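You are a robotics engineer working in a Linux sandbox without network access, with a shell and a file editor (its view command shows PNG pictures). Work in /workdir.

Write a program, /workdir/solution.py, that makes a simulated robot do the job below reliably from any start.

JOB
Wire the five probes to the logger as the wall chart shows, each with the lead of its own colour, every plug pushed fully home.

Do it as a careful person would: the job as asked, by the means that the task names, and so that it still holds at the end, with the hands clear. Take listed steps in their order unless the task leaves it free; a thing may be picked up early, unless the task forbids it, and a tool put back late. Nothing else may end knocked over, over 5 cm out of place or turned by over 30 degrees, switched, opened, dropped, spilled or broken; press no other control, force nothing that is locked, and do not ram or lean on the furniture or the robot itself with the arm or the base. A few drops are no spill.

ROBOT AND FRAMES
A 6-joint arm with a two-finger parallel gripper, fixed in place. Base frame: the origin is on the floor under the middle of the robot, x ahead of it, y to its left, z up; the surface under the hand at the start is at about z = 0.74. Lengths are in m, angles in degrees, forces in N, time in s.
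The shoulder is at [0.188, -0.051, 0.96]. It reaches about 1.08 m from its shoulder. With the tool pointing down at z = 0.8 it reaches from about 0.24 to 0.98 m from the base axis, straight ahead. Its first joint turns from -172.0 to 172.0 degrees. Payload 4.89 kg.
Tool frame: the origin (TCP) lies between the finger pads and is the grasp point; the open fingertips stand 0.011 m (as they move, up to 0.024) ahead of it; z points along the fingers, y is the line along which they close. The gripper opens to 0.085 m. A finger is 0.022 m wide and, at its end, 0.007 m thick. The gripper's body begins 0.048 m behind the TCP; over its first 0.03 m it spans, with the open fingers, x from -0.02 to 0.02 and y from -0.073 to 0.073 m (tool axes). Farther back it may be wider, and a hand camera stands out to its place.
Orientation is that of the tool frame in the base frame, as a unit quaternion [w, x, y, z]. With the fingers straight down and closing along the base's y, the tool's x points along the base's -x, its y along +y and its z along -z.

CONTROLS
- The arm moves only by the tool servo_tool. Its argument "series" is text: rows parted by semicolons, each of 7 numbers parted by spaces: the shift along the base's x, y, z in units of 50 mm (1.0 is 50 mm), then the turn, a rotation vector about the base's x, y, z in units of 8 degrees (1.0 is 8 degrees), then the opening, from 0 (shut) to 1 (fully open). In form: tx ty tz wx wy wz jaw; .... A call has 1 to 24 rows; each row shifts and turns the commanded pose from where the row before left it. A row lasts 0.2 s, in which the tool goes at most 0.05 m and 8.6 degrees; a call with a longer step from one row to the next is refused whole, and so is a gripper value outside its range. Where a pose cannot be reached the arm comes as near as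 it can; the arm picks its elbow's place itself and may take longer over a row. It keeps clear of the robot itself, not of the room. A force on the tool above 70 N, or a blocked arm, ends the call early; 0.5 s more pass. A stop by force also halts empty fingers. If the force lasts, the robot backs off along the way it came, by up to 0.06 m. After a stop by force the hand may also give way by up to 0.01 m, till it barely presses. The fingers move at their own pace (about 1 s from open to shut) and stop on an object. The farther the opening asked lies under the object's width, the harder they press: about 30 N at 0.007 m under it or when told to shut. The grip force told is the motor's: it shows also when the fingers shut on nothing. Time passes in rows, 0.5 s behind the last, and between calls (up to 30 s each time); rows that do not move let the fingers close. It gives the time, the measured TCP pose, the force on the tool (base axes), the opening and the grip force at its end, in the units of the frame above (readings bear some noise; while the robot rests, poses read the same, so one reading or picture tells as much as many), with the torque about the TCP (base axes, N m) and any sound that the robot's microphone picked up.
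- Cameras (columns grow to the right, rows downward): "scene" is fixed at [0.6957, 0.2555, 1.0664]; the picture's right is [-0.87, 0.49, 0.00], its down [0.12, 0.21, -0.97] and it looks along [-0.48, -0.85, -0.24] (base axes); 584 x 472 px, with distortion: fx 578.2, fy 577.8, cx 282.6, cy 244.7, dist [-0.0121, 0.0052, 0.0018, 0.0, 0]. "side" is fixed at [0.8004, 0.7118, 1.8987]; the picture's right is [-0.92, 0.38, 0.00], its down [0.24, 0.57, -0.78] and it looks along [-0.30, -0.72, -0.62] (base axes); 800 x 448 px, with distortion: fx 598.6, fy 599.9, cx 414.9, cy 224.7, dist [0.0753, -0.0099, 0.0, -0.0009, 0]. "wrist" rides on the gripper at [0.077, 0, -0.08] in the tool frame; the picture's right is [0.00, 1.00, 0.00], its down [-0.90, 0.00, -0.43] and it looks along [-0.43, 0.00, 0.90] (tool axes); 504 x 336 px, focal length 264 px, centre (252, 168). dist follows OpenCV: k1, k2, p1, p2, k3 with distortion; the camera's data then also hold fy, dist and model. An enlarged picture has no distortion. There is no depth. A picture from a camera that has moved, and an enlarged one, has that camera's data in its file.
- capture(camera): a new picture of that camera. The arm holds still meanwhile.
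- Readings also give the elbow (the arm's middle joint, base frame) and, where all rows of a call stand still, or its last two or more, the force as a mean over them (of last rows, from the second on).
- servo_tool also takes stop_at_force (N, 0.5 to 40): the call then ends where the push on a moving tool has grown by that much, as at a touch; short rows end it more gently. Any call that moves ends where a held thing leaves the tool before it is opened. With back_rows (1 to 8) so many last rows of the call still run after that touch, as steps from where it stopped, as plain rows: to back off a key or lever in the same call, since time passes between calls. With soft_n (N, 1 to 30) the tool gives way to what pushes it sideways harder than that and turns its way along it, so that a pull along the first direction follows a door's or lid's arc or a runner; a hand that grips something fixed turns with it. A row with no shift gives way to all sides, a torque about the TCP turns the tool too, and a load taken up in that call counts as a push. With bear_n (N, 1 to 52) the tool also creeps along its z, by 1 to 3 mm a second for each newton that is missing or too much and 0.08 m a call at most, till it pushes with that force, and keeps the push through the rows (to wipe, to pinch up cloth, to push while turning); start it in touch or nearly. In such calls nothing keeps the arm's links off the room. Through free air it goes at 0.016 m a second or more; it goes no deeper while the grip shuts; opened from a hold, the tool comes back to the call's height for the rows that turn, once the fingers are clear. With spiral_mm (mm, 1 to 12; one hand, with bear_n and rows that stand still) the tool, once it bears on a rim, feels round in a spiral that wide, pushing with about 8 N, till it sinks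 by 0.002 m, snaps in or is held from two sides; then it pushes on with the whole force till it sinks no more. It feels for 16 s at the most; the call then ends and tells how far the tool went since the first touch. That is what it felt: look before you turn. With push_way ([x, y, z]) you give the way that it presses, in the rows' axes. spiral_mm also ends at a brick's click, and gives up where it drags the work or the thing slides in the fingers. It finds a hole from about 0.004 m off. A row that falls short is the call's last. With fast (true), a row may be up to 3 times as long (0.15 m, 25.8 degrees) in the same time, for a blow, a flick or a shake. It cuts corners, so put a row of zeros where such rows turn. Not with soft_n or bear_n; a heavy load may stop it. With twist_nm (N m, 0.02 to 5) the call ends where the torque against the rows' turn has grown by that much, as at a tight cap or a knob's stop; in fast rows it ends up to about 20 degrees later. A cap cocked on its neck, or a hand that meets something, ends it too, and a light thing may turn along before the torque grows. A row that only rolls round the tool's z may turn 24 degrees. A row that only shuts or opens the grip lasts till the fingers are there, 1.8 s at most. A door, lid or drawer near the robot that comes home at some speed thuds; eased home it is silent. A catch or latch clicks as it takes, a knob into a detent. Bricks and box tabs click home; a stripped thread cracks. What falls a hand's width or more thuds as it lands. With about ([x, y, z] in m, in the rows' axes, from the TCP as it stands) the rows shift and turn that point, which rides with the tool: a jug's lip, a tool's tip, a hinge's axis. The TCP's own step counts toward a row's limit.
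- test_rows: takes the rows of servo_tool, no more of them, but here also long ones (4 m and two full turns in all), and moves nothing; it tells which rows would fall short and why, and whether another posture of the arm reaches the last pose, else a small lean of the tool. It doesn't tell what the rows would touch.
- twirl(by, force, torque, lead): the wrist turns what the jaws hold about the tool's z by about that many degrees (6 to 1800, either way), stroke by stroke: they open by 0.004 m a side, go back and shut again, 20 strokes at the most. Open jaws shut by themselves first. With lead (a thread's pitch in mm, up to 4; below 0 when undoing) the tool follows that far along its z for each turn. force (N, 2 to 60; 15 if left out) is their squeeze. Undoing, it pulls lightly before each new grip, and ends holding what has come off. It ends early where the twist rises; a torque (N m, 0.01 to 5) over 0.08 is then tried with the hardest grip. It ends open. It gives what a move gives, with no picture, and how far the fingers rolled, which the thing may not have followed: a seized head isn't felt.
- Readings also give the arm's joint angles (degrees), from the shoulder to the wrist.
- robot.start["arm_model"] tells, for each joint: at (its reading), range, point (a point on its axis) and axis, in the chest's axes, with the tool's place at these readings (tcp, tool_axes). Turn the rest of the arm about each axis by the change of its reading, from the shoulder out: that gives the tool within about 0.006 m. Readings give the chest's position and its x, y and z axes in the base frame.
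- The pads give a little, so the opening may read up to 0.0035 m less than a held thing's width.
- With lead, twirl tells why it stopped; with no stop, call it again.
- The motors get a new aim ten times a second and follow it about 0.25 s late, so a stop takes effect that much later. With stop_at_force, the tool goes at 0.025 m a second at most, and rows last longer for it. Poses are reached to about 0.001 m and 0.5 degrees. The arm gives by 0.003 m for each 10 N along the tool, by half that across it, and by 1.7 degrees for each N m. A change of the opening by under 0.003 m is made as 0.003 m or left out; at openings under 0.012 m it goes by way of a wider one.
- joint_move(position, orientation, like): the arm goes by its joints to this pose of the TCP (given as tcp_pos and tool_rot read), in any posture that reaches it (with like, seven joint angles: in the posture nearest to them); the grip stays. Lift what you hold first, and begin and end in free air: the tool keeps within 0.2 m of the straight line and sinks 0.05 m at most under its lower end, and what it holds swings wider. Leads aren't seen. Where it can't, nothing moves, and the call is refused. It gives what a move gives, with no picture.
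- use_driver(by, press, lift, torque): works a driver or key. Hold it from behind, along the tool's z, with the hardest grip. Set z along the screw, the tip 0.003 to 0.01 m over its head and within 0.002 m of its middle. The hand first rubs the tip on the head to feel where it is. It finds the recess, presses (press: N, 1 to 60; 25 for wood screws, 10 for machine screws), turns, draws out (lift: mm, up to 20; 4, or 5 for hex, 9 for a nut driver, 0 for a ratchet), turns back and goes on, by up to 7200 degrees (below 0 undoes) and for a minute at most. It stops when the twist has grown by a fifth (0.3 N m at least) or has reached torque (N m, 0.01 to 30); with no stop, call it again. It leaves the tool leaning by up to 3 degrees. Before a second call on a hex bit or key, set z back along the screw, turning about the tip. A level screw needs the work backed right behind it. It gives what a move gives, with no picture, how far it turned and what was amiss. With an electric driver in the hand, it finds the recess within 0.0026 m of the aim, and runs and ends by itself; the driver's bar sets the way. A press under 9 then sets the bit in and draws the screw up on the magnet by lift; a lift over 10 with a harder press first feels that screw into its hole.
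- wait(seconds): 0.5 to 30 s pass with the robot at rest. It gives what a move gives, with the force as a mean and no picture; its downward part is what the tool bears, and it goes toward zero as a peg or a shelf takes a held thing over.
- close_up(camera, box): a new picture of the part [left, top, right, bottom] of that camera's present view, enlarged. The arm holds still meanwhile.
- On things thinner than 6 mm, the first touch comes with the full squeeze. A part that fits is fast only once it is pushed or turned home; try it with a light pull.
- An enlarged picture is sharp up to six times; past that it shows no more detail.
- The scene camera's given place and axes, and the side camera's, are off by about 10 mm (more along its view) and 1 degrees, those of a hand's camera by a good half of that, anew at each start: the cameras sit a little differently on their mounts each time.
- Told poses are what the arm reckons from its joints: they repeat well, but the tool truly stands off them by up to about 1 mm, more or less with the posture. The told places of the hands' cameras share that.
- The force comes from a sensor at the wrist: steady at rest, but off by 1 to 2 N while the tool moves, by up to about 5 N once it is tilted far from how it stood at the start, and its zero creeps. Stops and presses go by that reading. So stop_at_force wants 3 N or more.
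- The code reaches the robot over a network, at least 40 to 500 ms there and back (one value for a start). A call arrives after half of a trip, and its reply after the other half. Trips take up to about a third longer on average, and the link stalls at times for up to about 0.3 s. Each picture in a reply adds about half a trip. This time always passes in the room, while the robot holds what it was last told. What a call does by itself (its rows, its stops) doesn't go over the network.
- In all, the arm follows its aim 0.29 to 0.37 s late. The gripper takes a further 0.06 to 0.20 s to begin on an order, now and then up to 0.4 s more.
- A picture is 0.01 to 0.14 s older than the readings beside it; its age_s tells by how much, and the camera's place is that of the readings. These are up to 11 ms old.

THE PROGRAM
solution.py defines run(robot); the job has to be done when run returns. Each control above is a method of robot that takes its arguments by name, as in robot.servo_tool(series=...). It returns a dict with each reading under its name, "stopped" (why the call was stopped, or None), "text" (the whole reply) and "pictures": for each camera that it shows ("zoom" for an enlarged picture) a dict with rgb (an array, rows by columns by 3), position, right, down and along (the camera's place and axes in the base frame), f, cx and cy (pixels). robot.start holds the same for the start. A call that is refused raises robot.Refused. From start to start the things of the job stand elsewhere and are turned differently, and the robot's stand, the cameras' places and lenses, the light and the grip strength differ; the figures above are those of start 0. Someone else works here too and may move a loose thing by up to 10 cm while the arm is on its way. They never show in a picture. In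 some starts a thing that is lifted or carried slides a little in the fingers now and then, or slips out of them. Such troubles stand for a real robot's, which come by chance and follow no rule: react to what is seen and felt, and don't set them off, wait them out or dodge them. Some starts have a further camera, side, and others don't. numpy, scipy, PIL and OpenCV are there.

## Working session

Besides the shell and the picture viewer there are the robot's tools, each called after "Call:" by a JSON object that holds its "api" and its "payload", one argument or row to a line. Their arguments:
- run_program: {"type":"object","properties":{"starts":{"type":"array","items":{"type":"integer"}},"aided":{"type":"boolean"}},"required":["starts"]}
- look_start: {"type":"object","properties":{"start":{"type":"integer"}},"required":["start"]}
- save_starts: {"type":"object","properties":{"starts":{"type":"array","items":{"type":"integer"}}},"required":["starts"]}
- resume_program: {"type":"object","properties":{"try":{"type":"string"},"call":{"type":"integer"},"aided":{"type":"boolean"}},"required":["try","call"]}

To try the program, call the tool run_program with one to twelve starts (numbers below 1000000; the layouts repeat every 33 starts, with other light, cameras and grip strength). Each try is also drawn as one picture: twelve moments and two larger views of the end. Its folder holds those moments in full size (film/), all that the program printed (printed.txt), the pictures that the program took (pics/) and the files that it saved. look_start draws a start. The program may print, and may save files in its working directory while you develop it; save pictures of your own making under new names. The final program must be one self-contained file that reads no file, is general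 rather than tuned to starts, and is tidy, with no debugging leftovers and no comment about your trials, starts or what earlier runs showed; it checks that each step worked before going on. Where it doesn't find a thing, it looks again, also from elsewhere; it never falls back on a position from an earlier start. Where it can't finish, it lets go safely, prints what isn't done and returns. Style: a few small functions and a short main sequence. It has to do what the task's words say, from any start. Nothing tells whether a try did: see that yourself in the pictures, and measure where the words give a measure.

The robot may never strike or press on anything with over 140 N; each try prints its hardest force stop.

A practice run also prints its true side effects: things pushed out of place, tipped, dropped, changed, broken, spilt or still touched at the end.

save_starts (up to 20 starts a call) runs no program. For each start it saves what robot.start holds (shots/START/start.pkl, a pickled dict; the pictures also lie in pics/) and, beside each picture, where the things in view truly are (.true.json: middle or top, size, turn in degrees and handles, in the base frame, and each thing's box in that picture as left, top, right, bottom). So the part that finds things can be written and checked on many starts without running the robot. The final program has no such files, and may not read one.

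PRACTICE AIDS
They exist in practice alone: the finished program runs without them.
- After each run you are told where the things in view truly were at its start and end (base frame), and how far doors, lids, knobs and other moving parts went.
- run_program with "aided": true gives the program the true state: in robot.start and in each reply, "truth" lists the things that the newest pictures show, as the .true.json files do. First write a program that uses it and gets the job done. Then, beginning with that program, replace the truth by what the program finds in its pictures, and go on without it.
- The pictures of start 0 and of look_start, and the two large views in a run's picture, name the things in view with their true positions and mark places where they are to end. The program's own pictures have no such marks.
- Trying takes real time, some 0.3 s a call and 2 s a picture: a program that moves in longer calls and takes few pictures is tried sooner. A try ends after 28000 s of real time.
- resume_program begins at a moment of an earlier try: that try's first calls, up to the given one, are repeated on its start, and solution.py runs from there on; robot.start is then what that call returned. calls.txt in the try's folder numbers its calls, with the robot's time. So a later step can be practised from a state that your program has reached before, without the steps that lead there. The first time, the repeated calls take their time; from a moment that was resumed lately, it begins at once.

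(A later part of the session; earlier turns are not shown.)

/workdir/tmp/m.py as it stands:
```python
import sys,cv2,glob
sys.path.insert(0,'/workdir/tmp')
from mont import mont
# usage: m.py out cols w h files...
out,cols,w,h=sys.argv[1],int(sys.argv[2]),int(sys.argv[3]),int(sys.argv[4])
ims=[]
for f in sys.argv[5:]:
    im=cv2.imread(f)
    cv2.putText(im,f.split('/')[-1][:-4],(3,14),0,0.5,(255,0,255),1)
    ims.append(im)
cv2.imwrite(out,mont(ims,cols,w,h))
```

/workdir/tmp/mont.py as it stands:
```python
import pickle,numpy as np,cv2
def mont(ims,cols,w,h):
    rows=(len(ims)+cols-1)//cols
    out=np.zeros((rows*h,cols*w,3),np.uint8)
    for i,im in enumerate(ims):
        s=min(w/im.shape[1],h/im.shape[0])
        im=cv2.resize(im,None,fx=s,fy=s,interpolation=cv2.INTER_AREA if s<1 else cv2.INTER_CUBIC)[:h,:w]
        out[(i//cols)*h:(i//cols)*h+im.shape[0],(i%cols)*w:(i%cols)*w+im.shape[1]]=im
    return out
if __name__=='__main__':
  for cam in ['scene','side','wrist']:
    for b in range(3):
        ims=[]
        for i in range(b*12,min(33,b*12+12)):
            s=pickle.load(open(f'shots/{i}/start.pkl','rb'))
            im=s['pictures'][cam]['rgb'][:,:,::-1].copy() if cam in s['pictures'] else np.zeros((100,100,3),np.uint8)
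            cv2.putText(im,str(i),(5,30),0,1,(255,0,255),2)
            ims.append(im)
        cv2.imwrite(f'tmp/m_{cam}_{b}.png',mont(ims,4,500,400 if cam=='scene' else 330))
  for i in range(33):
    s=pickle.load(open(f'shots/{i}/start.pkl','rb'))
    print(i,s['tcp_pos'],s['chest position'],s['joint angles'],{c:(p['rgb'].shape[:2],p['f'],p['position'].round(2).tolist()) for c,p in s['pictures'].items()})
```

Call:
{"api": "run_program", "payload": {
  "starts": [217,220,221,228,222,231,202,211,199,205,216,239]
}}

```text
start 217: the program ran to its end; ended at 762 s after 359 calls; force stops 0; side effects: none; picture: runs/065_start217/film.png
truly, at the start (base frame, m): red lead middle [0.279, -0.532, 0.746]; red plug middle [0.185, -0.61, 0.746], turned 121.0 degrees; red plug middle [0.217, -0.559, 0.746], turned 166.0 degrees; yellow lead middle [0.181, -0.527, 0.743]; yellow plug middle [0.265, -0.387, 0.746], turned 58.0 degrees; yellow plug middle [0.278, -0.446, 0.746], turned -11.0 degrees; blue lead middle [0.748, -0.204, 0.738]; blue plug middle [0.582, -0.189, 0.746], turned -122.0 degrees; blue plug middle [0.634, -0.159, 0.746], turned -53.0 degrees; green lead middle [0.106, -0.651, 0.743]; green plug middle [-0.053, -0.617, 0.746], turned 174.0 degrees; green plug middle [-0.002, -0.585, 0.746], turned 154.0 degrees; white lead middle [0.383, -0.394, 0.743]; white plug middle [0.421, -0.231, 0.746], turned 88.0 degrees; white plug middle [0.444, -0.287, 0.746], turned 58.0 degrees
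truly, at the end (base frame, m): red lead middle [0.393, -0.412, 0.758]; red plug middle [0.551, -0.344, 0.801], turned -133.0 degrees; red plug middle [0.314, -0.581, 0.774], turned -110.0 degrees; yellow lead middle [0.325, -0.448, 0.762]; yellow plug middle [0.519, -0.376, 0.801], turned -128.0 degrees; yellow plug middle [0.249, -0.646, 0.774], turned 10.0 degrees; blue lead middle [0.347, -0.4, 0.77]; blue plug middle [0.347, -0.549, 0.774], turned 62.0 degrees; blue plug middle [0.486, -0.409, 0.801], turned -137.0 degrees; green lead middle [0.274, -0.475, 0.757]; green plug middle [0.454, -0.441, 0.801], turned 14.0 degrees; green plug middle [0.216, -0.679, 0.774], turned -101.0 degrees; white lead middle [0.27, -0.466, 0.77]; white plug middle [0.281, -0.614, 0.774], turned 56.0 degrees; white plug middle [0.421, -0.474, 0.801], turned -137.0 degrees
All ten plugs are home.

start 220: the program ran to its end; ended at 878 s after 387 calls; force stops 0; side effects: none; picture: runs/065_start220/film.png
truly, at the start (base frame, m): red lead middle [0.236, -0.632, 0.743]; red plug middle [0.09, -0.713, 0.746], turned -165.0 degrees; red plug middle [0.116, -0.659, 0.746], turned -154.0 degrees; yellow lead middle [0.181, -0.486, 0.743]; yellow plug middle [0.342, -0.442, 0.746], turned -12.0 degrees; yellow plug middle [0.303, -0.489, 0.746], turned 29.0 degrees; blue lead middle [0.667, -0.291, 0.743]; blue plug middle [0.537, -0.187, 0.746], turned 136.0 degrees; blue plug middle [0.597, -0.19, 0.746], turned 108.0 degrees; green lead middle [0.087, -0.813, 0.743]; green plug middle [-0.046, -0.712, 0.746], turned 153.0 degrees; green plug middle [0.014, -0.714, 0.746], turned 118.0 degrees; white lead middle [0.424, -0.45, 0.743]; white plug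 middle [0.555, -0.344, 0.746], turned 36.0 degrees; white plug middle [0.531, -0.399, 0.746], turned 5.0 degrees
truly, at the end (base frame, m): red lead middle [0.361, -0.457, 0.757]; red plug middle [0.551, -0.414, 0.801], turned -112.0 degrees; red plug middle [0.314, -0.652, 0.774], turned -104.0 degrees; yellow lead middle [0.336, -0.529, 0.761]; yellow plug middle [0.519, -0.447, 0.801], turned 45.0 degrees; yellow plug middle [0.249, -0.717, 0.774], turned 34.0 degrees; blue lead middle [0.35, -0.458, 0.764]; blue plug middle [0.486, -0.479, 0.801], turned 47.0 degrees; blue plug middle [0.346, -0.619, 0.774], turned 144.0 degrees; green lead middle [0.262, -0.549, 0.761]; green plug middle [0.454, -0.512, 0.801], turned 5.0 degrees; green plug middle [0.217, -0.749, 0.774], turned 31.0 degrees; white lead middle [0.271, -0.533, 0.758]; white plug middle [0.421, -0.545, 0.801], turned -137.0 degrees; white plug middle [0.281, -0.684, 0.774], turned 20.0 degrees
All ten plugs are home.

start 221: the program ran to its end; ended at 746 s after 355 calls; force stops 0; side effects: none; picture: runs/065_start221/film.png
truly, at the start (base frame, m): red lead middle [0.155, -0.666, 0.743]; red plug middle [0.001, -0.73, 0.746], turned -176.0 degrees; red plug middle [0.033, -0.679, 0.746], turned -158.0 degrees; yellow lead middle [0.055, -0.488, 0.743]; yellow plug middle [0.211, -0.429, 0.746], turned -10.0 degrees; yellow plug middle [0.177, -0.479, 0.746], turned 31.0 degrees; blue lead middle [0.551, -0.396, 0.743]; blue plug middle [0.498, -0.237, 0.746], turned 103.0 degrees; blue plug middle [0.546, -0.273, 0.746], turned 75.0 degrees; green lead middle [0.002, -0.812, 0.743]; green plug middle [-0.109, -0.707, 0.746], turned 172.0 degrees;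 green plug middle [-0.05, -0.694, 0.746], turned 66.0 degrees; white lead middle [0.223, -0.524, 0.743]; white plug middle [0.347, -0.412, 0.746], turned 52.0 degrees; white plug middle [0.334, -0.471, 0.746], turned 18.0 degrees
truly, at the end (base frame, m): red lead middle [0.266, -0.504, 0.754]; red plug middle [0.208, -0.687, 0.774], turned 34.0 degrees; red plug middle [0.445, -0.45, 0.801], turned -149.0 degrees; yellow lead middle [0.219, -0.551, 0.76]; yellow plug middle [0.413, -0.482, 0.801], turned -118.0 degrees; yellow plug middle [0.143, -0.752, 0.774], turned 55.0 degrees; blue lead middle [0.251, -0.502, 0.758]; blue plug middle [0.38, -0.515, 0.801], turned 96.0 degrees; blue plug middle [0.24, -0.655, 0.774], turned 104.0 degrees; green lead middle [0.164, -0.583, 0.759]; green plug middle [0.348, -0.547, 0.801], turned 63.0 degrees; green plug middle [0.11, -0.785, 0.774], turned 71.0 degrees; white lead middle [0.212, -0.574, 0.758]; white plug middle [0.175, -0.72, 0.774], turned 39.0 degrees; white plug middle [0.315, -0.58, 0.801], turned 83.0 degrees
All ten plugs are home.

start 228: the program ran to its end; ended at 865 s after 430 calls; force stops 0; side effects: none; picture: runs/065_start228/film.png
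truly, at the start (base frame, m): red lead middle [0.171, -0.546, 0.743]; red plug middle [0.043, -0.655, 0.746], turned 169.0 degrees; red plug middle [0.056, -0.587, 0.746], turned 35.0 degrees; yellow lead middle [0.178, -0.574, 0.744]; yellow plug middle [0.185, -0.413, 0.746], turned 120.0 degrees; yellow plug middle [0.195, -0.452, 0.747], turned -89.0 degrees; blue lead middle [0.56, -0.252, 0.743]; blue plug middle [0.419, -0.163, 0.746], turned 142.0 degrees; blue plug middle [0.479, -0.16, 0.746], turned 114.0 degrees; green lead middle [0.016, -0.798, 0.743]; green plug middle [-0.118, -0.699, 0.746], turned 154.0 degrees; green plug middle [-0.057, -0.7, 0.746], turned 119.0 degrees; white lead middle [0.331, -0.533, 0.743]; white plug middle [0.397, -0.391, 0.746], turned 97.0 degrees; white plug middle [0.424, -0.445, 0.746], turned 52.0 degrees; clipboard middle [-0.141, -0.948, 0.749], turned -131.0 degrees
truly, at the end (base frame, m): red lead middle [0.303, -0.465, 0.756]; red plug middle [0.481, -0.414, 0.801], turned 45.0 degrees; red plug middle [0.243, -0.652, 0.774], turned 39.0 degrees; yellow lead middle [0.265, -0.538, 0.769]; yellow plug middle [0.178, -0.717, 0.774], turned -135.0 degrees; yellow plug middle [0.448, -0.447, 0.801], turned -134.0 degrees; blue lead middle [0.273, -0.473, 0.759]; blue plug middle [0.276, -0.619, 0.774], turned 31.0 degrees; blue plug middle [0.416, -0.479, 0.801], turned 22.0 degrees; green lead middle [0.191, -0.554, 0.761]; green plug middle [0.383, -0.512, 0.801], turned -129.0 degrees; green plug middle [0.146, -0.749, 0.774], turned 16.0 degrees; white lead middle [0.201, -0.518, 0.753]; white plug middle [0.351, -0.544, 0.801], turned -120.0 degrees; white plug middle [0.211, -0.684, 0.774], turned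 -9.0 degrees
All ten plugs are home.

start 222: the program ran to its end; ended at 728 s after 353 calls; force stops 0; side effects: none; picture: runs/065_start222/film.png
truly, at the start (base frame, m): red lead middle [0.302, -0.601, 0.743]; red plug middle [0.189, -0.725, 0.746], turned -141.0 degrees; red plug middle [0.208, -0.668, 0.746], turned -155.0 degrees; yellow lead middle [0.08, -0.478, 0.742]; yellow plug middle [0.21, -0.373, 0.746], turned -30.0 degrees; yellow plug middle [0.193, -0.431, 0.746], turned -45.0 degrees; blue lead middle [0.575, -0.273, 0.744]; blue plug middle [0.432, -0.186, 0.746], turned -41.0 degrees; blue plug middle [0.493, -0.185, 0.746], turned 138.0 degrees; green lead middle [0.178, -0.805, 0.743]; green plug middle [0.056, -0.723, 0.746], turned -170.0 degrees; green plug middle [0.11, -0.697, 0.746], turned 136.0 degrees; white lead middle [0.355, -0.354, 0.743]; white plug middle [0.466, -0.229, 0.746], turned -163.0 degrees; white plug middle [0.459, -0.289, 0.746], turned 30.0 degrees; clipboard middle [-0.071, -0.948, 0.749], turned -131.0 degrees
truly, at the end (base frame, m): red lead middle [0.377, -0.482, 0.763]; red plug middle [0.314, -0.652, 0.774], turned 109.0 degrees; red plug middle [0.551, -0.414, 0.801], turned -133.0 degrees; yellow lead middle [0.332, -0.525, 0.77]; yellow plug middle [0.249, -0.717, 0.774], turned 40.0 degrees; yellow plug middle [0.519, -0.447, 0.801], turned 36.0 degrees; blue lead middle [0.347, -0.473, 0.772]; blue plug middle [0.346, -0.619, 0.774], turned -135.0 degrees; blue plug middle [0.486, -0.479, 0.801], turned 93.0 degrees; green lead middle [0.272, -0.55, 0.758]; green plug middle [0.454, -0.512, 0.801], turned -101.0 degrees; green plug middle [0.216, -0.749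, 0.774], turned 37.0 degrees; white lead middle [0.306, -0.539, 0.759]; white plug middle [0.281, -0.684, 0.774], turned 14.0 degrees; white plug middle [0.421, -0.544, 0.801], turned 47.0 degrees
All ten plugs are home.

start 231: the program ran to its end; ended at 1075 s after 503 calls; force stops 0; side effects: none; picture: runs/065_start231/film.png
truly, at the start (base frame, m): red lead middle [0.206, -0.447, 0.744]; red plug middle [0.167, -0.609, 0.746], turned 84.0 degrees; red plug middle [0.145, -0.553, 0.747], turned 70.0 degrees; yellow lead middle [0.154, -0.464, 0.751]; yellow plug middle [0.205, -0.329, 0.746], turned -56.0 degrees; yellow plug middle [0.231, -0.384, 0.746], turned -39.0 degrees; blue lead middle [0.545, -0.254, 0.743]; blue plug middle [0.378, -0.243, 0.746], turned 171.0 degrees; blue plug middle [0.429, -0.211, 0.746], turned 143.0 degrees; green lead middle [0.065, -0.732, 0.743]; green plug middle [-0.032, -0.601, 0.746], turned 139.0 degrees; green plug middle [0.027, -0.611, 0.746], turned 109.0 degrees; white lead middle [0.286, -0.439, 0.744]; white plug middle [0.422, -0.348, 0.746], turned 87.0 degrees; white plug middle [0.407, -0.4, 0.746], turned 99.0 degrees
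truly, at the end (base frame, m): red lead middle [0.296, -0.385, 0.761]; red plug middle [0.481, -0.344, 0.801], turned 45.0 degrees; red plug middle [0.243, -0.581, 0.774], turned 29.0 degrees; yellow lead middle [0.263, -0.478, 0.765]; yellow plug middle [0.448, -0.376, 0.801], turned -128.0 degrees; yellow plug middle [0.178, -0.646, 0.774], turned 45.0 degrees; blue lead middle [0.273, -0.39, 0.758]; blue plug middle [0.416, -0.409, 0.801], turned 65.0 degrees; blue plug middle [0.276, -0.549, 0.774], turned 26.0 degrees; green lead middle [0.193, -0.481, 0.76]; green plug middle [0.383, -0.441, 0.801], turned -130.0 degrees; green plug middle [0.146, -0.679, 0.774], turned 44.0 degrees; white lead middle [0.233, -0.459, 0.757]; white plug middle [0.351, -0.474, 0.801], turned 66.0 degrees; white plug middle [0.211, -0.614, 0.774], turned 56.0 degrees
All ten plugs are home.

start 202: the program ran to its end; ended at 1807 s after 683 calls; force stops 0; side effects: none; picture: runs/065_start202/film.png
truly, at the start (base frame, m): red lead middle [0.151, -0.657, 0.744]; red plug middle [0.027, -0.768, 0.746], turned -56.0 degrees; red plug middle [0.04, -0.708, 0.746], turned 24.0 degrees; yellow lead middle [0.164, -0.616, 0.745]; yellow plug middle [0.183, -0.448, 0.747], turned -108.0 degrees; yellow plug middle [0.21, -0.506, 0.747], turned -99.0 degrees; blue lead middle [0.443, -0.366, 0.743]; blue plug middle [0.318, -0.254, 0.746], turned 128.0 degrees; blue plug middle [0.376, -0.272, 0.746], turned 100.0 degrees; green lead middle [-0.055, -0.853, 0.743]; green plug middle [-0.145, -0.713, 0.746], turned 133.0 degrees; green plug middle [-0.09, -0.735, 0.746], turned 99.0 degrees; white lead middle [0.206, -0.511, 0.743]; white plug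 middle [0.323, -0.391, 0.746], turned 85.0 degrees; white plug middle [0.312, -0.451, 0.746], turned 126.0 degrees
truly, at the end (base frame, m): red lead middle [0.231, -0.547, 0.764]; red plug middle [0.172, -0.723, 0.774], turned 45.0 degrees; red plug middle [0.41, -0.485, 0.801], turned -127.0 degrees; yellow lead middle [0.194, -0.598, 0.764]; yellow plug middle [0.108, -0.788, 0.774], turned 23.0 degrees; yellow plug middle [0.377, -0.518, 0.801], turned -124.0 degrees; blue lead middle [0.216, -0.562, 0.77]; blue plug middle [0.205, -0.69, 0.774], turned -137.0 degrees; blue plug middle [0.345, -0.55, 0.801], turned 158.0 degrees; green lead middle [0.143, -0.614, 0.763]; green plug middle [0.313, -0.583, 0.801], turned 73.0 degrees; green plug middle [0.074, -0.819, 0.774], turned 73.0 degrees; white lead middle [0.114, -0.601, 0.756]; white plug middle [0.28, -0.615, 0.801], turned -115.0 degrees; white plug middle [0.14, -0.755, 0.774], turned -8.0 degrees
All ten plugs are home.

start 211: the program ran to its end; ended at 2250 s after 1153 calls; force stops 13, the hardest at 118 N; side effects: green lead was torn off its end; green lead is still touched; picture: runs/065_start211/film.png
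truly, at the start (base frame, m): red lead middle [0.174, -0.614, 0.746]; red plug middle [0.055, -0.731, 0.747], turned 41.0 degrees; red plug middle [0.064, -0.669, 0.747], turned 35.0 degrees; yellow lead middle [0.167, -0.61, 0.744]; yellow plug middle [0.202, -0.445, 0.746], turned 49.0 degrees; yellow plug middle [0.227, -0.506, 0.747], turned -106.0 degrees; blue lead middle [0.53, -0.407, 0.743]; blue plug middle [0.383, -0.325, 0.746], turned 141.0 degrees; blue plug middle [0.443, -0.331, 0.746], turned 110.0 degrees; green lead middle [0.108, -0.674, 0.744]; green plug middle [-0.06, -0.671, 0.746], turned -142.0 degrees; green plug middle [-0.006, -0.637, 0.746], turned -81.0 degrees; white lead middle [0.284, -0.536, 0.743]; white plug middle [0.353, -0.389, 0.746], turned 174.0 degrees; white plug middle [0.367, -0.439, 0.746], turned 47.0 degrees
truly, at the end (base frame, m): red lead middle [0.295, -0.495, 0.763]; red plug middle [0.268, -0.514, 0.746], turned 6.0 degrees; red plug middle [0.48, -0.485, 0.801], turned 45.0 degrees; yellow lead middle [0.282, -0.513, 0.766]; yellow plug middle [0.446, -0.515, 0.801], turned -134.0 degrees; yellow plug middle [0.293, -0.599, 0.749], turned -12.0 degrees; blue lead middle [0.283, -0.567, 0.789]; blue plug middle [0.275, -0.69, 0.774], turned -134.0 degrees; blue plug middle [0.416, -0.55, 0.801], turned -133.0 degrees; green lead middle [0.268, -0.674, 0.865]; green plug middle [0.238, -0.684, 0.868], turned -167.0 degrees; green plug middle [0.16, -0.806, 0.785], turned 172.0 degrees; white lead middle [0.235, -0.591, 0.781]; white plug middle [0.35, -0.614, 0.801], turned -135.0 degrees; white plug middle [0.211, -0.755, 0.774], turned 45.0 degrees
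Not done: the green probe, port 5, the red probe, the yellow probe, port 2, port 4

start 199: the program ran to its end; ended at 1082 s after 475 calls; force stops 0; side effects: none; picture: runs/065_start199/film.png
truly, at the start (base frame, m): red lead middle [0.263, -0.751, 0.744]; red plug middle [0.142, -0.867, 0.746], turned 84.0 degrees; red plug middle [0.162, -0.81, 0.746], turned 29.0 degrees; yellow lead middle [0.224, -0.67, 0.743]; yellow plug middle [0.242, -0.505, 0.746], turned 57.0 degrees; yellow plug middle [0.271, -0.557, 0.746], turned 89.0 degrees; blue lead middle [0.591, -0.477, 0.743]; blue plug middle [0.467, -0.365, 0.746], turned 132.0 degrees; blue plug middle [0.527, -0.372, 0.746], turned 105.0 degrees; green lead middle [0.11, -0.894, 0.743]; green plug middle [-0.025, -0.805, 0.746], turned 158.0 degrees; green plug middle [0.034, -0.793, 0.746], turned 133.0 degrees; white lead middle [0.345, -0.61, 0.743]; white plug middle [0.445, -0.508, 0.746], turned 124.0 degrees; white plug middle [0.462, -0.565, 0.746], turned 83.0 degrees
truly, at the end (base frame, m): red lead middle [0.343, -0.591, 0.765]; red plug middle [0.279, -0.758, 0.774], turned 116.0 degrees; red plug middle [0.516, -0.52, 0.801], turned -133.0 degrees; yellow lead middle [0.287, -0.622, 0.763]; yellow plug middle [0.484, -0.553, 0.801], turned -135.0 degrees; yellow plug middle [0.214, -0.823, 0.774], turned 38.0 degrees; blue lead middle [0.309, -0.579, 0.758]; blue plug middle [0.311, -0.726, 0.774], turned 26.0 degrees; blue plug middle [0.451, -0.585, 0.801], turned -129.0 degrees; green lead middle [0.232, -0.654, 0.759]; green plug middle [0.419, -0.618, 0.801], turned 36.0 degrees; green plug middle [0.181, -0.855, 0.774], turned -41.0 degrees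; white lead middle [0.255, -0.655, 0.766]; white plug middle [0.246, -0.79, 0.774], turned 65.0 degrees; white plug middle [0.386, -0.651, 0.801], turned 6.0 degrees
All ten plugs are home.

start 205: the program ran to its end; ended at 837 s after 351 calls; force stops 0; side effects: none; picture: runs/065_start205/film.png
truly, at the start (base frame, m): red lead middle [0.425, -0.426, 0.743]; red plug middle [0.495, -0.578, 0.746], turned -80.0 degrees; red plug middle [0.443, -0.548, 0.746], turned -69.0 degrees; yellow lead middle [0.311, -0.432, 0.743]; yellow plug middle [0.32, -0.265, 0.746], turned 61.0 degrees; yellow plug middle [0.352, -0.316, 0.746], turned 100.0 degrees; blue lead middle [0.545, 0.013, 0.743]; blue plug middle [0.383, -0.024, 0.746], turned -173.0 degrees; blue plug middle [0.423, 0.021, 0.746], turned 160.0 degrees; green lead middle [0.553, -0.651, 0.743]; green plug middle [0.403, -0.713, 0.746], turned -145.0 degrees; green plug middle [0.427, -0.657, 0.746], turned -175.0 degrees; white lead middle [0.543, -0.23, 0.743]; white plug middle [0.531, -0.064, 0.746], turned 105.0 degrees; white plug middle [0.569, -0.11, 0.746], turned 70.0 degrees
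truly, at the end (base frame, m): red lead middle [0.48, -0.222, 0.757]; red plug middle [0.583, -0.053, 0.801], turned -84.0 degrees; red plug middle [0.583, -0.389, 0.774], turned 58.0 degrees; yellow lead middle [0.511, -0.286, 0.764]; yellow plug middle [0.583, -0.481, 0.774], turned 87.0 degrees; yellow plug middle [0.583, -0.099, 0.801], turned -80.0 degrees; blue lead middle [0.479, -0.244, 0.759]; blue plug middle [0.583, -0.343, 0.774], turned 85.0 degrees; blue plug middle [0.583, -0.145, 0.801], turned -111.0 degrees; green lead middle [0.5, -0.341, 0.765]; green plug middle [0.583, -0.527, 0.774], turned 92.0 degrees; green plug middle [0.583, -0.191, 0.801], turned 90.0 degrees; white lead middle [0.489, -0.311, 0.755]; white plug middle [0.583, -0.237, 0.801], turned -177.0 degrees; white plug middle [0.583, -0.435, 0.774], turned 76.0 degrees
All ten plugs are home.

start 216: the program ran to its end; ended at 758 s after 374 calls; force stops 0; side effects: none; picture: runs/065_start216/film.png
truly, at the start (base frame, m): red lead middle [0.211, -0.575, 0.743]; red plug middle [0.085, -0.684, 0.746], turned -150.0 degrees; red plug middle [0.118, -0.633, 0.746], turned -179.0 degrees; yellow lead middle [0.04, -0.469, 0.743]; yellow plug middle [0.202, -0.428, 0.746], turned 6.0 degrees; yellow plug middle [0.163, -0.474, 0.746], turned 28.0 degrees; blue lead middle [0.538, -0.197, 0.743]; blue plug middle [0.372, -0.177, 0.746], turned -166.0 degrees; blue plug middle [0.425, -0.148, 0.746], turned -174.0 degrees; green lead middle [0.006, -0.687, 0.743]; green plug middle [-0.125, -0.59, 0.746], turned 155.0 degrees; green plug middle [-0.065, -0.582, 0.746], turned 126.0 degrees; white lead middle [0.224, -0.374, 0.744]; white plug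 middle [0.328, -0.244, 0.746], turned 107.0 degrees; white plug middle [0.321, -0.304, 0.746], turned 101.0 degrees
truly, at the end (base frame, m): red lead middle [0.278, -0.453, 0.769]; red plug middle [0.208, -0.617, 0.774], turned 141.0 degrees; red plug middle [0.445, -0.379, 0.801], turned -131.0 degrees; yellow lead middle [0.219, -0.48, 0.757]; yellow plug middle [0.413, -0.412, 0.801], turned -132.0 degrees; yellow plug middle [0.143, -0.682, 0.774], turned -1.0 degrees; blue lead middle [0.244, -0.434, 0.764]; blue plug middle [0.24, -0.584, 0.774], turned -135.0 degrees; blue plug middle [0.38, -0.444, 0.801], turned -135.0 degrees; green lead middle [0.161, -0.515, 0.758]; green plug middle [0.348, -0.477, 0.801], turned -135.0 degrees; green plug middle [0.11, -0.714, 0.774], turned -15.0 degrees; white lead middle [0.224, -0.481, 0.764]; white plug middle [0.175, -0.649, 0.774], turned -87.0 degrees; white plug middle [0.315, -0.509, 0.801], turned 34.0 degrees
All ten plugs are home.

start 239: the program ran to its end; ended at 762 s after 403 calls; force stops 0; side effects: none; picture: runs/065_start239/film.png
truly, at the start (base frame, m): red lead middle [0.184, -0.652, 0.743]; red plug middle [0.086, -0.788, 0.746], turned -141.0 degrees; red plug middle [0.087, -0.728, 0.746], turned -128.0 degrees; yellow lead middle [0.056, -0.455, 0.742]; yellow plug middle [0.207, -0.386, 0.746], turned -43.0 degrees; yellow plug middle [0.177, -0.438, 0.746], turned -50.0 degrees; blue lead middle [0.479, -0.35, 0.743]; blue plug middle [0.33, -0.273, 0.746], turned 145.0 degrees; blue plug middle [0.39, -0.278, 0.746], turned 115.0 degrees; green lead middle [-0.051, -0.83, 0.743]; green plug middle [-0.155, -0.698, 0.746], turned 125.0 degrees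; green plug middle [-0.101, -0.726, 0.746], turned 83.0 degrees; white lead middle [0.302, -0.459, 0.743]; white plug middle [0.42, -0.349, 0.746], turned 30.0 degrees; white plug middle [0.384, -0.397, 0.746], turned -37.0 degrees
truly, at the end (base frame, m): red lead middle [0.265, -0.511, 0.755]; red plug middle [0.208, -0.687, 0.774], turned 38.0 degrees; red plug middle [0.445, -0.45, 0.801], turned 55.0 degrees; yellow lead middle [0.233, -0.567, 0.759]; yellow plug middle [0.143, -0.752, 0.774], turned 53.0 degrees; yellow plug middle [0.413, -0.482, 0.801], turned -35.0 degrees; blue lead middle [0.266, -0.524, 0.764]; blue plug middle [0.24, -0.655, 0.774], turned -118.0 degrees; blue plug middle [0.38, -0.515, 0.801], turned 35.0 degrees; green lead middle [0.157, -0.586, 0.76]; green plug middle [0.348, -0.547, 0.801], turned 58.0 degrees; green plug middle [0.11, -0.785, 0.774], turned 69.0 degrees; white lead middle [0.2, -0.569, 0.757]; white plug middle [0.315, -0.58, 0.801], turned 59.0 degrees; white plug middle [0.175, -0.72, 0.774], turned 49.0 degrees
All ten plugs are home.
```

View /workdir/runs/065_start211/film.png

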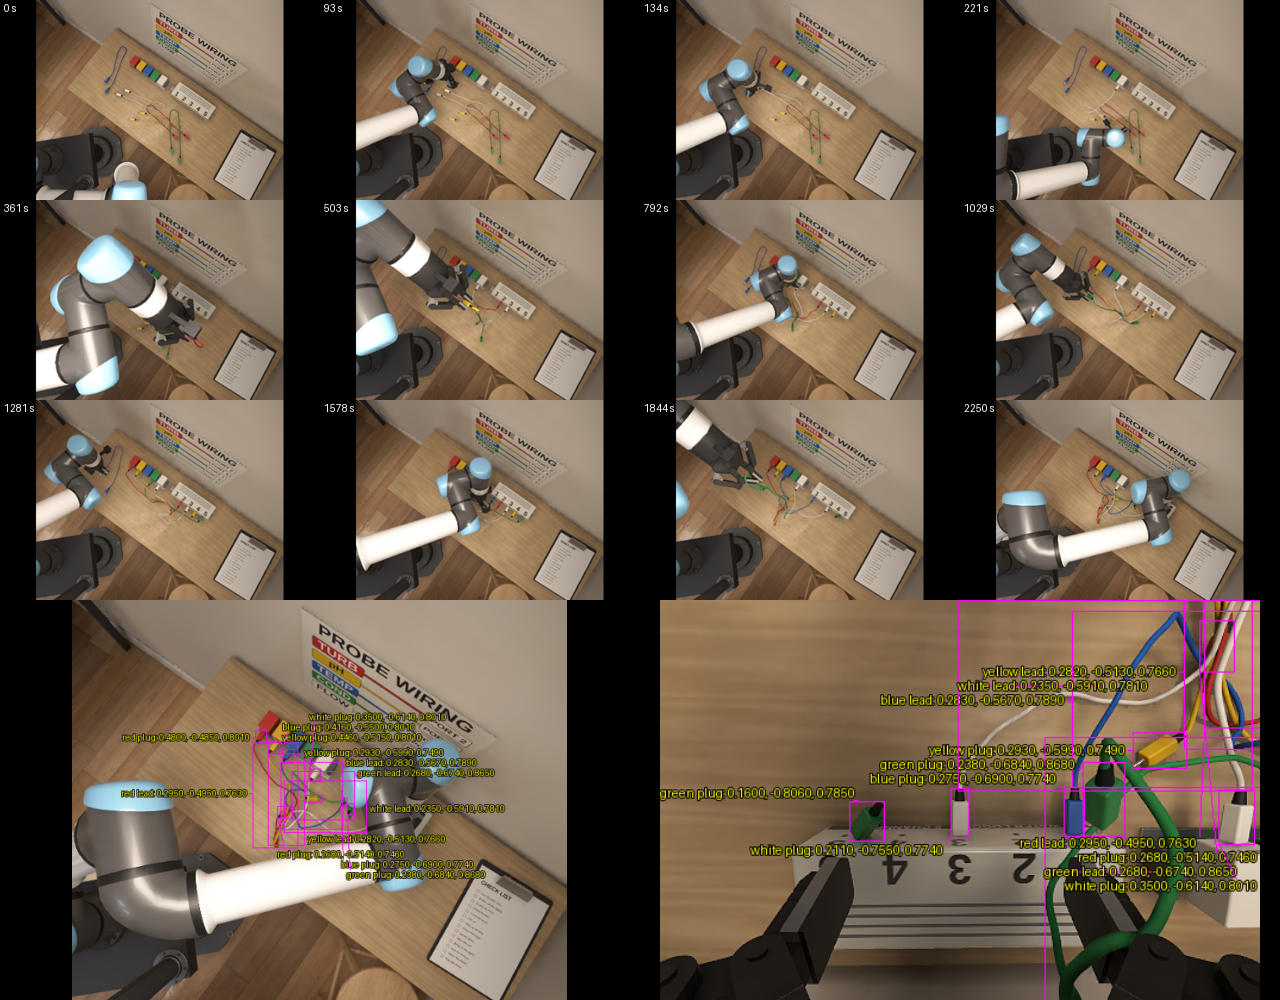

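```bash
cd /workdir; cat runs/065_start211/printed.txt; ls runs/065_start211/pics | grep png | wc -l; ls runs/065_start211/pics | grep png | tr '\n' ' ' | cut -c1-2500; echo; awk '{print $4}' runs/065_start211/calls.txt | sort | uniq -c; grep -v -E "(servo_tool|test_rows|capture|close_up)$" runs/065_start211/calls.txt | head -30
```

```text
Not done: the green probe, port 5, the red probe, the yellow probe, port 2, port 4
218
000_scene.png 000_side.png 000_wrist.png 017_wrist.png 020_zoom.png 022_zoom.png 024_zoom.png 027_zoom.png 029_zoom.png 031_zoom.png 034_zoom.png 036_zoom.png 038_zoom.png 039_zoom.png 041_zoom.png 042_zoom.png 043_zoom.png 045_wrist.png 047_wrist.png 050_wrist.png 055_wrist.png 091_wrist.png 093_wrist.png 096_wrist.png 1001_wrist.png 1003_wrist.png 1005_wrist.png 100_wrist.png 1058_wrist.png 1060_wrist.png 1062_wrist.png 1066_wrist.png 1070_wrist.png 1072_wrist.png 1074_wrist.png 1076_wrist.png 1080_wrist.png 1084_wrist.png 1086_wrist.png 1089_wrist.png 1091_wrist.png 1095_wrist.png 1100_wrist.png 1104_wrist.png 1123_wrist.png 1125_wrist.png 1127_wrist.png 1131_wrist.png 1135_wrist.png 1144_wrist.png 1146_wrist.png 1148_wrist.png 1152_wrist.png 1156_wrist.png 1158_wrist.png 1160_wrist.png 1162_wrist.png 1166_wrist.png 1170_wrist.png 1174_wrist.png 1196_wrist.png 1198_wrist.png 1200_wrist.png 1204_wrist.png 1208_wrist.png 1212_wrist.png 1214_zoom.png 1216_zoom.png 124_wrist.png 126_wrist.png 128_wrist.png 133_wrist.png 139_wrist.png 145_wrist.png 167_wrist.png 169_wrist.png 171_wrist.png 175_wrist.png 206_wrist.png 208_wrist.png 210_wrist.png 214_wrist.png 240_wrist.png 242_wrist.png 244_wrist.png 248_wrist.png 277_wrist.png 279_wrist.png 281_wrist.png 285_wrist.png 307_wrist.png 309_wrist.png 311_wrist.png 315_wrist.png 341_wrist.png 343_wrist.png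 345_wrist.png 349_wrist.png 372_wrist.png 374_wrist.png 376_wrist.png 380_wrist.png 403_wrist.png 405_wrist.png 407_wrist.png 411_wrist.png 432_wrist.png 434_wrist.png 436_wrist.png 440_wrist.png 463_wrist.png 465_wrist.png 467_wrist.png 471_wrist.png 473_wrist.png 475_wrist.png 477_wrist.png 481_wrist.png 504_wrist.png 506_wrist.png 508_wrist.png 512_wrist.png 535_wrist.png 537_wrist.png 539_wrist.png 563_wrist.png 565_wrist.png 567_wrist.png 571_wrist.png 594_wrist.png 596_wrist.png 598_wrist.png 602_wrist.png 623_wrist.png 625_wrist.png 627_wrist.png 631_wrist.png 650_wrist.png 652_wrist.png 654_wrist.png 659_wrist.png 680_wrist.png 682_wrist.png 684_wrist.png 689_wrist.png 719_wrist.png 721_wrist.png 723_wrist.png 727_wrist.png 749_zoom.png 751_zoom.png 762_wrist.png 764_wrist.png 766_wrist.png 768_wrist.png 770_wrist.png 772_wrist.png 794_wrist.png 796_wrist.png 798_wrist.png 800_wrist.png 802_wrist.png 804_wrist.png 806_wrist.png 808_wrist.png 810_wrist.png 814_wrist.png 833_wrist.png 835_wrist.png 837_wrist.png 839_wrist.png 841_wrist.png 843_wrist.png 845_wrist.png 848_wrist.png 850_wrist.png 857_wrist.p

    198 capture
     17 close_up
      1 joint_move
    753 servo_tool
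    184 test_rows
6 51.9 s joint_move
```

```bash
cd /workdir && P=runs/065_start211/pics; python3 tmp/m.py tmp/a.png 3 620 414 $P/682_wrist.png $P/721_wrist.png $P/727_wrist.png $P/749_zoom.png $P/751_zoom.png $P/764_wrist.png $P/770_wrist.png $P/796_wrist.png $P/802_wrist.png; sed -n '715,800p' runs/065_start211/calls.txt | awk '{printf "%s:%s:%s ",$1,$2,substr($4,1,3)}'
```

```text
715:1436.9:cap 716:1439.4:ser 717:1439.4:cap 718:1442.5:ser 719:1451.4:ser 720:1452.9:ser 721:1453.8:ser 722:1455.2:ser 723:1458.4:ser 724:1463.9:ser 725:1467.6:ser 726:1474.5:ser 727:1483.5:ser 728:1486.0:ser 729:1487.0:ser 730:1488.0:ser 731:1489.0:ser 732:1493.6:ser 733:1497.7:ser 734:1498.9:ser 735:1500.5:ser 736:1501.4:ser 737:1503.8:ser 738:1503.8:cap 739:1506.3:ser 740:1506.4:cap 741:1508.9:ser 742:1508.9:cap 743:1510.4:ser 744:1510.5:cap 745:1512.9:ser 746:1513.0:cap 747:1515.5:ser 748:1515.5:cap 749:1516.9:ser 750:1517.0:cap 751:1519.5:ser 752:1519.5:cap 753:1522.0:ser 754:1522.1:cap 755:1522.6:tes 756:1522.6:tes 757:1525.8:ser 758:1525.8:cap 759:1526.0:tes 760:1526.1:tes 761:1527.8:ser 762:1532.4:ser 763:1533.8:ser 764:1534.7:ser 765:1535.7:ser 766:1541.5:ser 767:1541.8:tes 768:1541.9:tes 769:1546.5:ser 770:1548.2:ser 771:1551.7:ser 772:1553.8:ser 773:1555.0:ser 774:1556.6:ser 775:1557.9:ser 776:1560.5:ser 777:1560.5:cap 778:1563.2:ser 779:1563.2:cap 780:1565.6:ser 781:1565.6:cap 782:1568.3:ser 783:1568.4:cap 784:1570.6:ser 785:1570.7:cap 786:1573.0:ser 787:1573.0:cap 788:1575.3:ser 789:1575.4:cap 790:1577.5:ser 791:1577.6:cap 792:1579.4:ser 793:1579.5:cap 794:1582.7:ser 795:1587.0:ser 796:1588.0:ser 797:1589.5:ser 798:1590.5:ser 799:1592.8:ser 800:1592.9:cap 
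```

View /workdir/tmp/a.png

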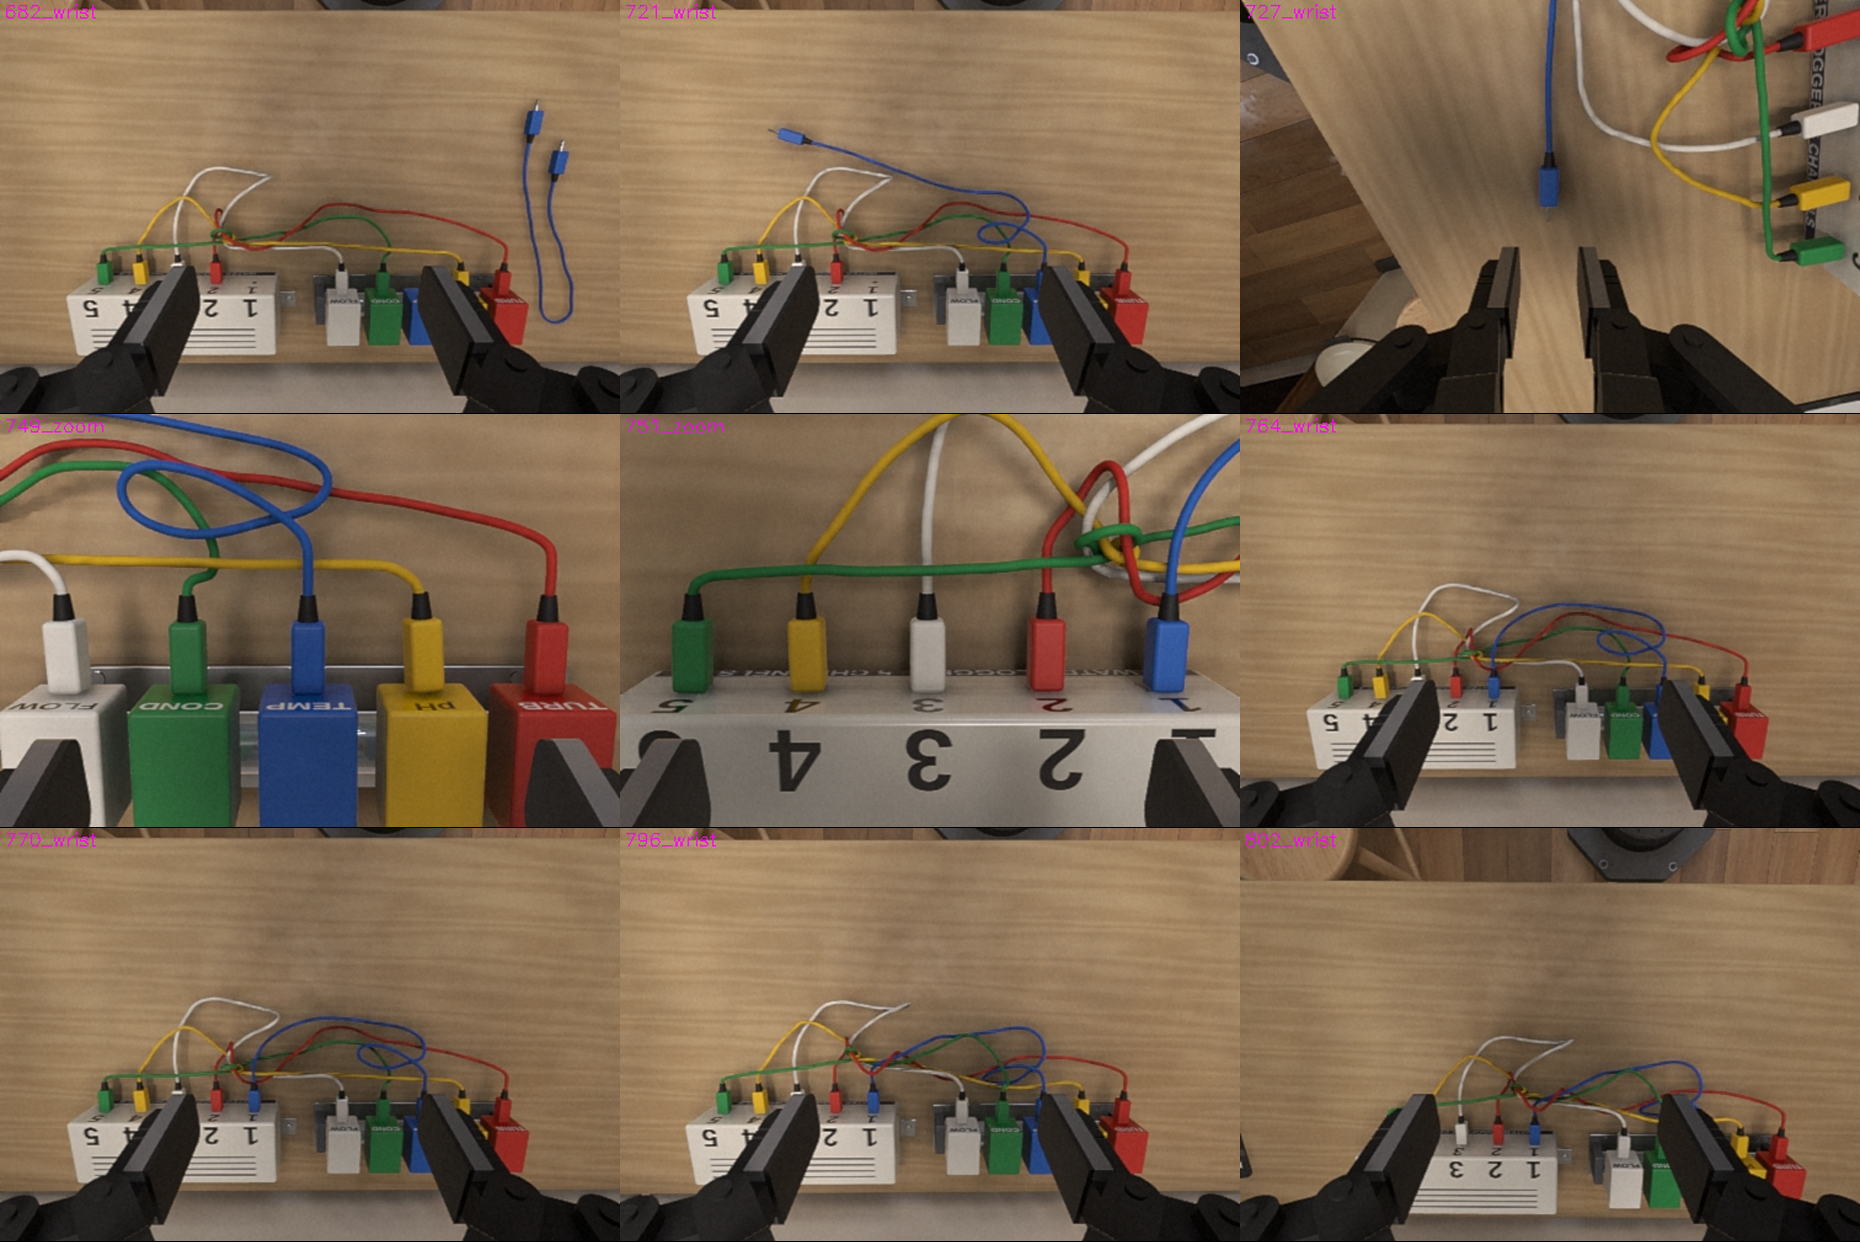

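```bash
cd /workdir && P=runs/065_start211/pics; python3 tmp/m.py tmp/a.png 4 480 320 $P/047_wrist.png $P/050_wrist.png $P/093_wrist.png $P/126_wrist.png $P/169_wrist.png $P/208_wrist.png $P/242_wrist.png $P/279_wrist.png $P/309_wrist.png $P/343_wrist.png $P/374_wrist.png $P/405_wrist.png $P/434_wrist.png $P/465_wrist.png $P/506_wrist.png $P/537_wrist.png $P/565_wrist.png $P/596_wrist.png $P/625_wrist.png $P/652_wrist.png; ls $P | grep png | sort -n | tr '\n' ' ' | sed 's/_wrist.png//g' | cut -c500-
```

```text
 625 627 631 650 652 654 659 680 682 684 689 719 721 723 727 749_zoom.png 751_zoom.png 762 764 766 768 770 772 794 796 798 800 802 804 806 808 810 814 833 835 837 839 841 843 845 848 850 857 859 861 863 865 867 869 871 873 877 888 890 892 896 898 900 902 906 908 910 913 926 939 941 943 947 949 951 953 957 959 961 963 967 981 983 985 989 991 993 995 999 1001 1003 1005 1058 1060 1062 1066 1070 1072 1074 1076 1080 1084 1086 1089 1091 1095 1100 1104 1123 1125 1127 1131 1135 1144 1146 1148 1152 1156 1158 1160 1162 1166 1170 1174 1196 1198 1200 1204 1208 1212 1214_zoom.png 1216_zoom.png 
```

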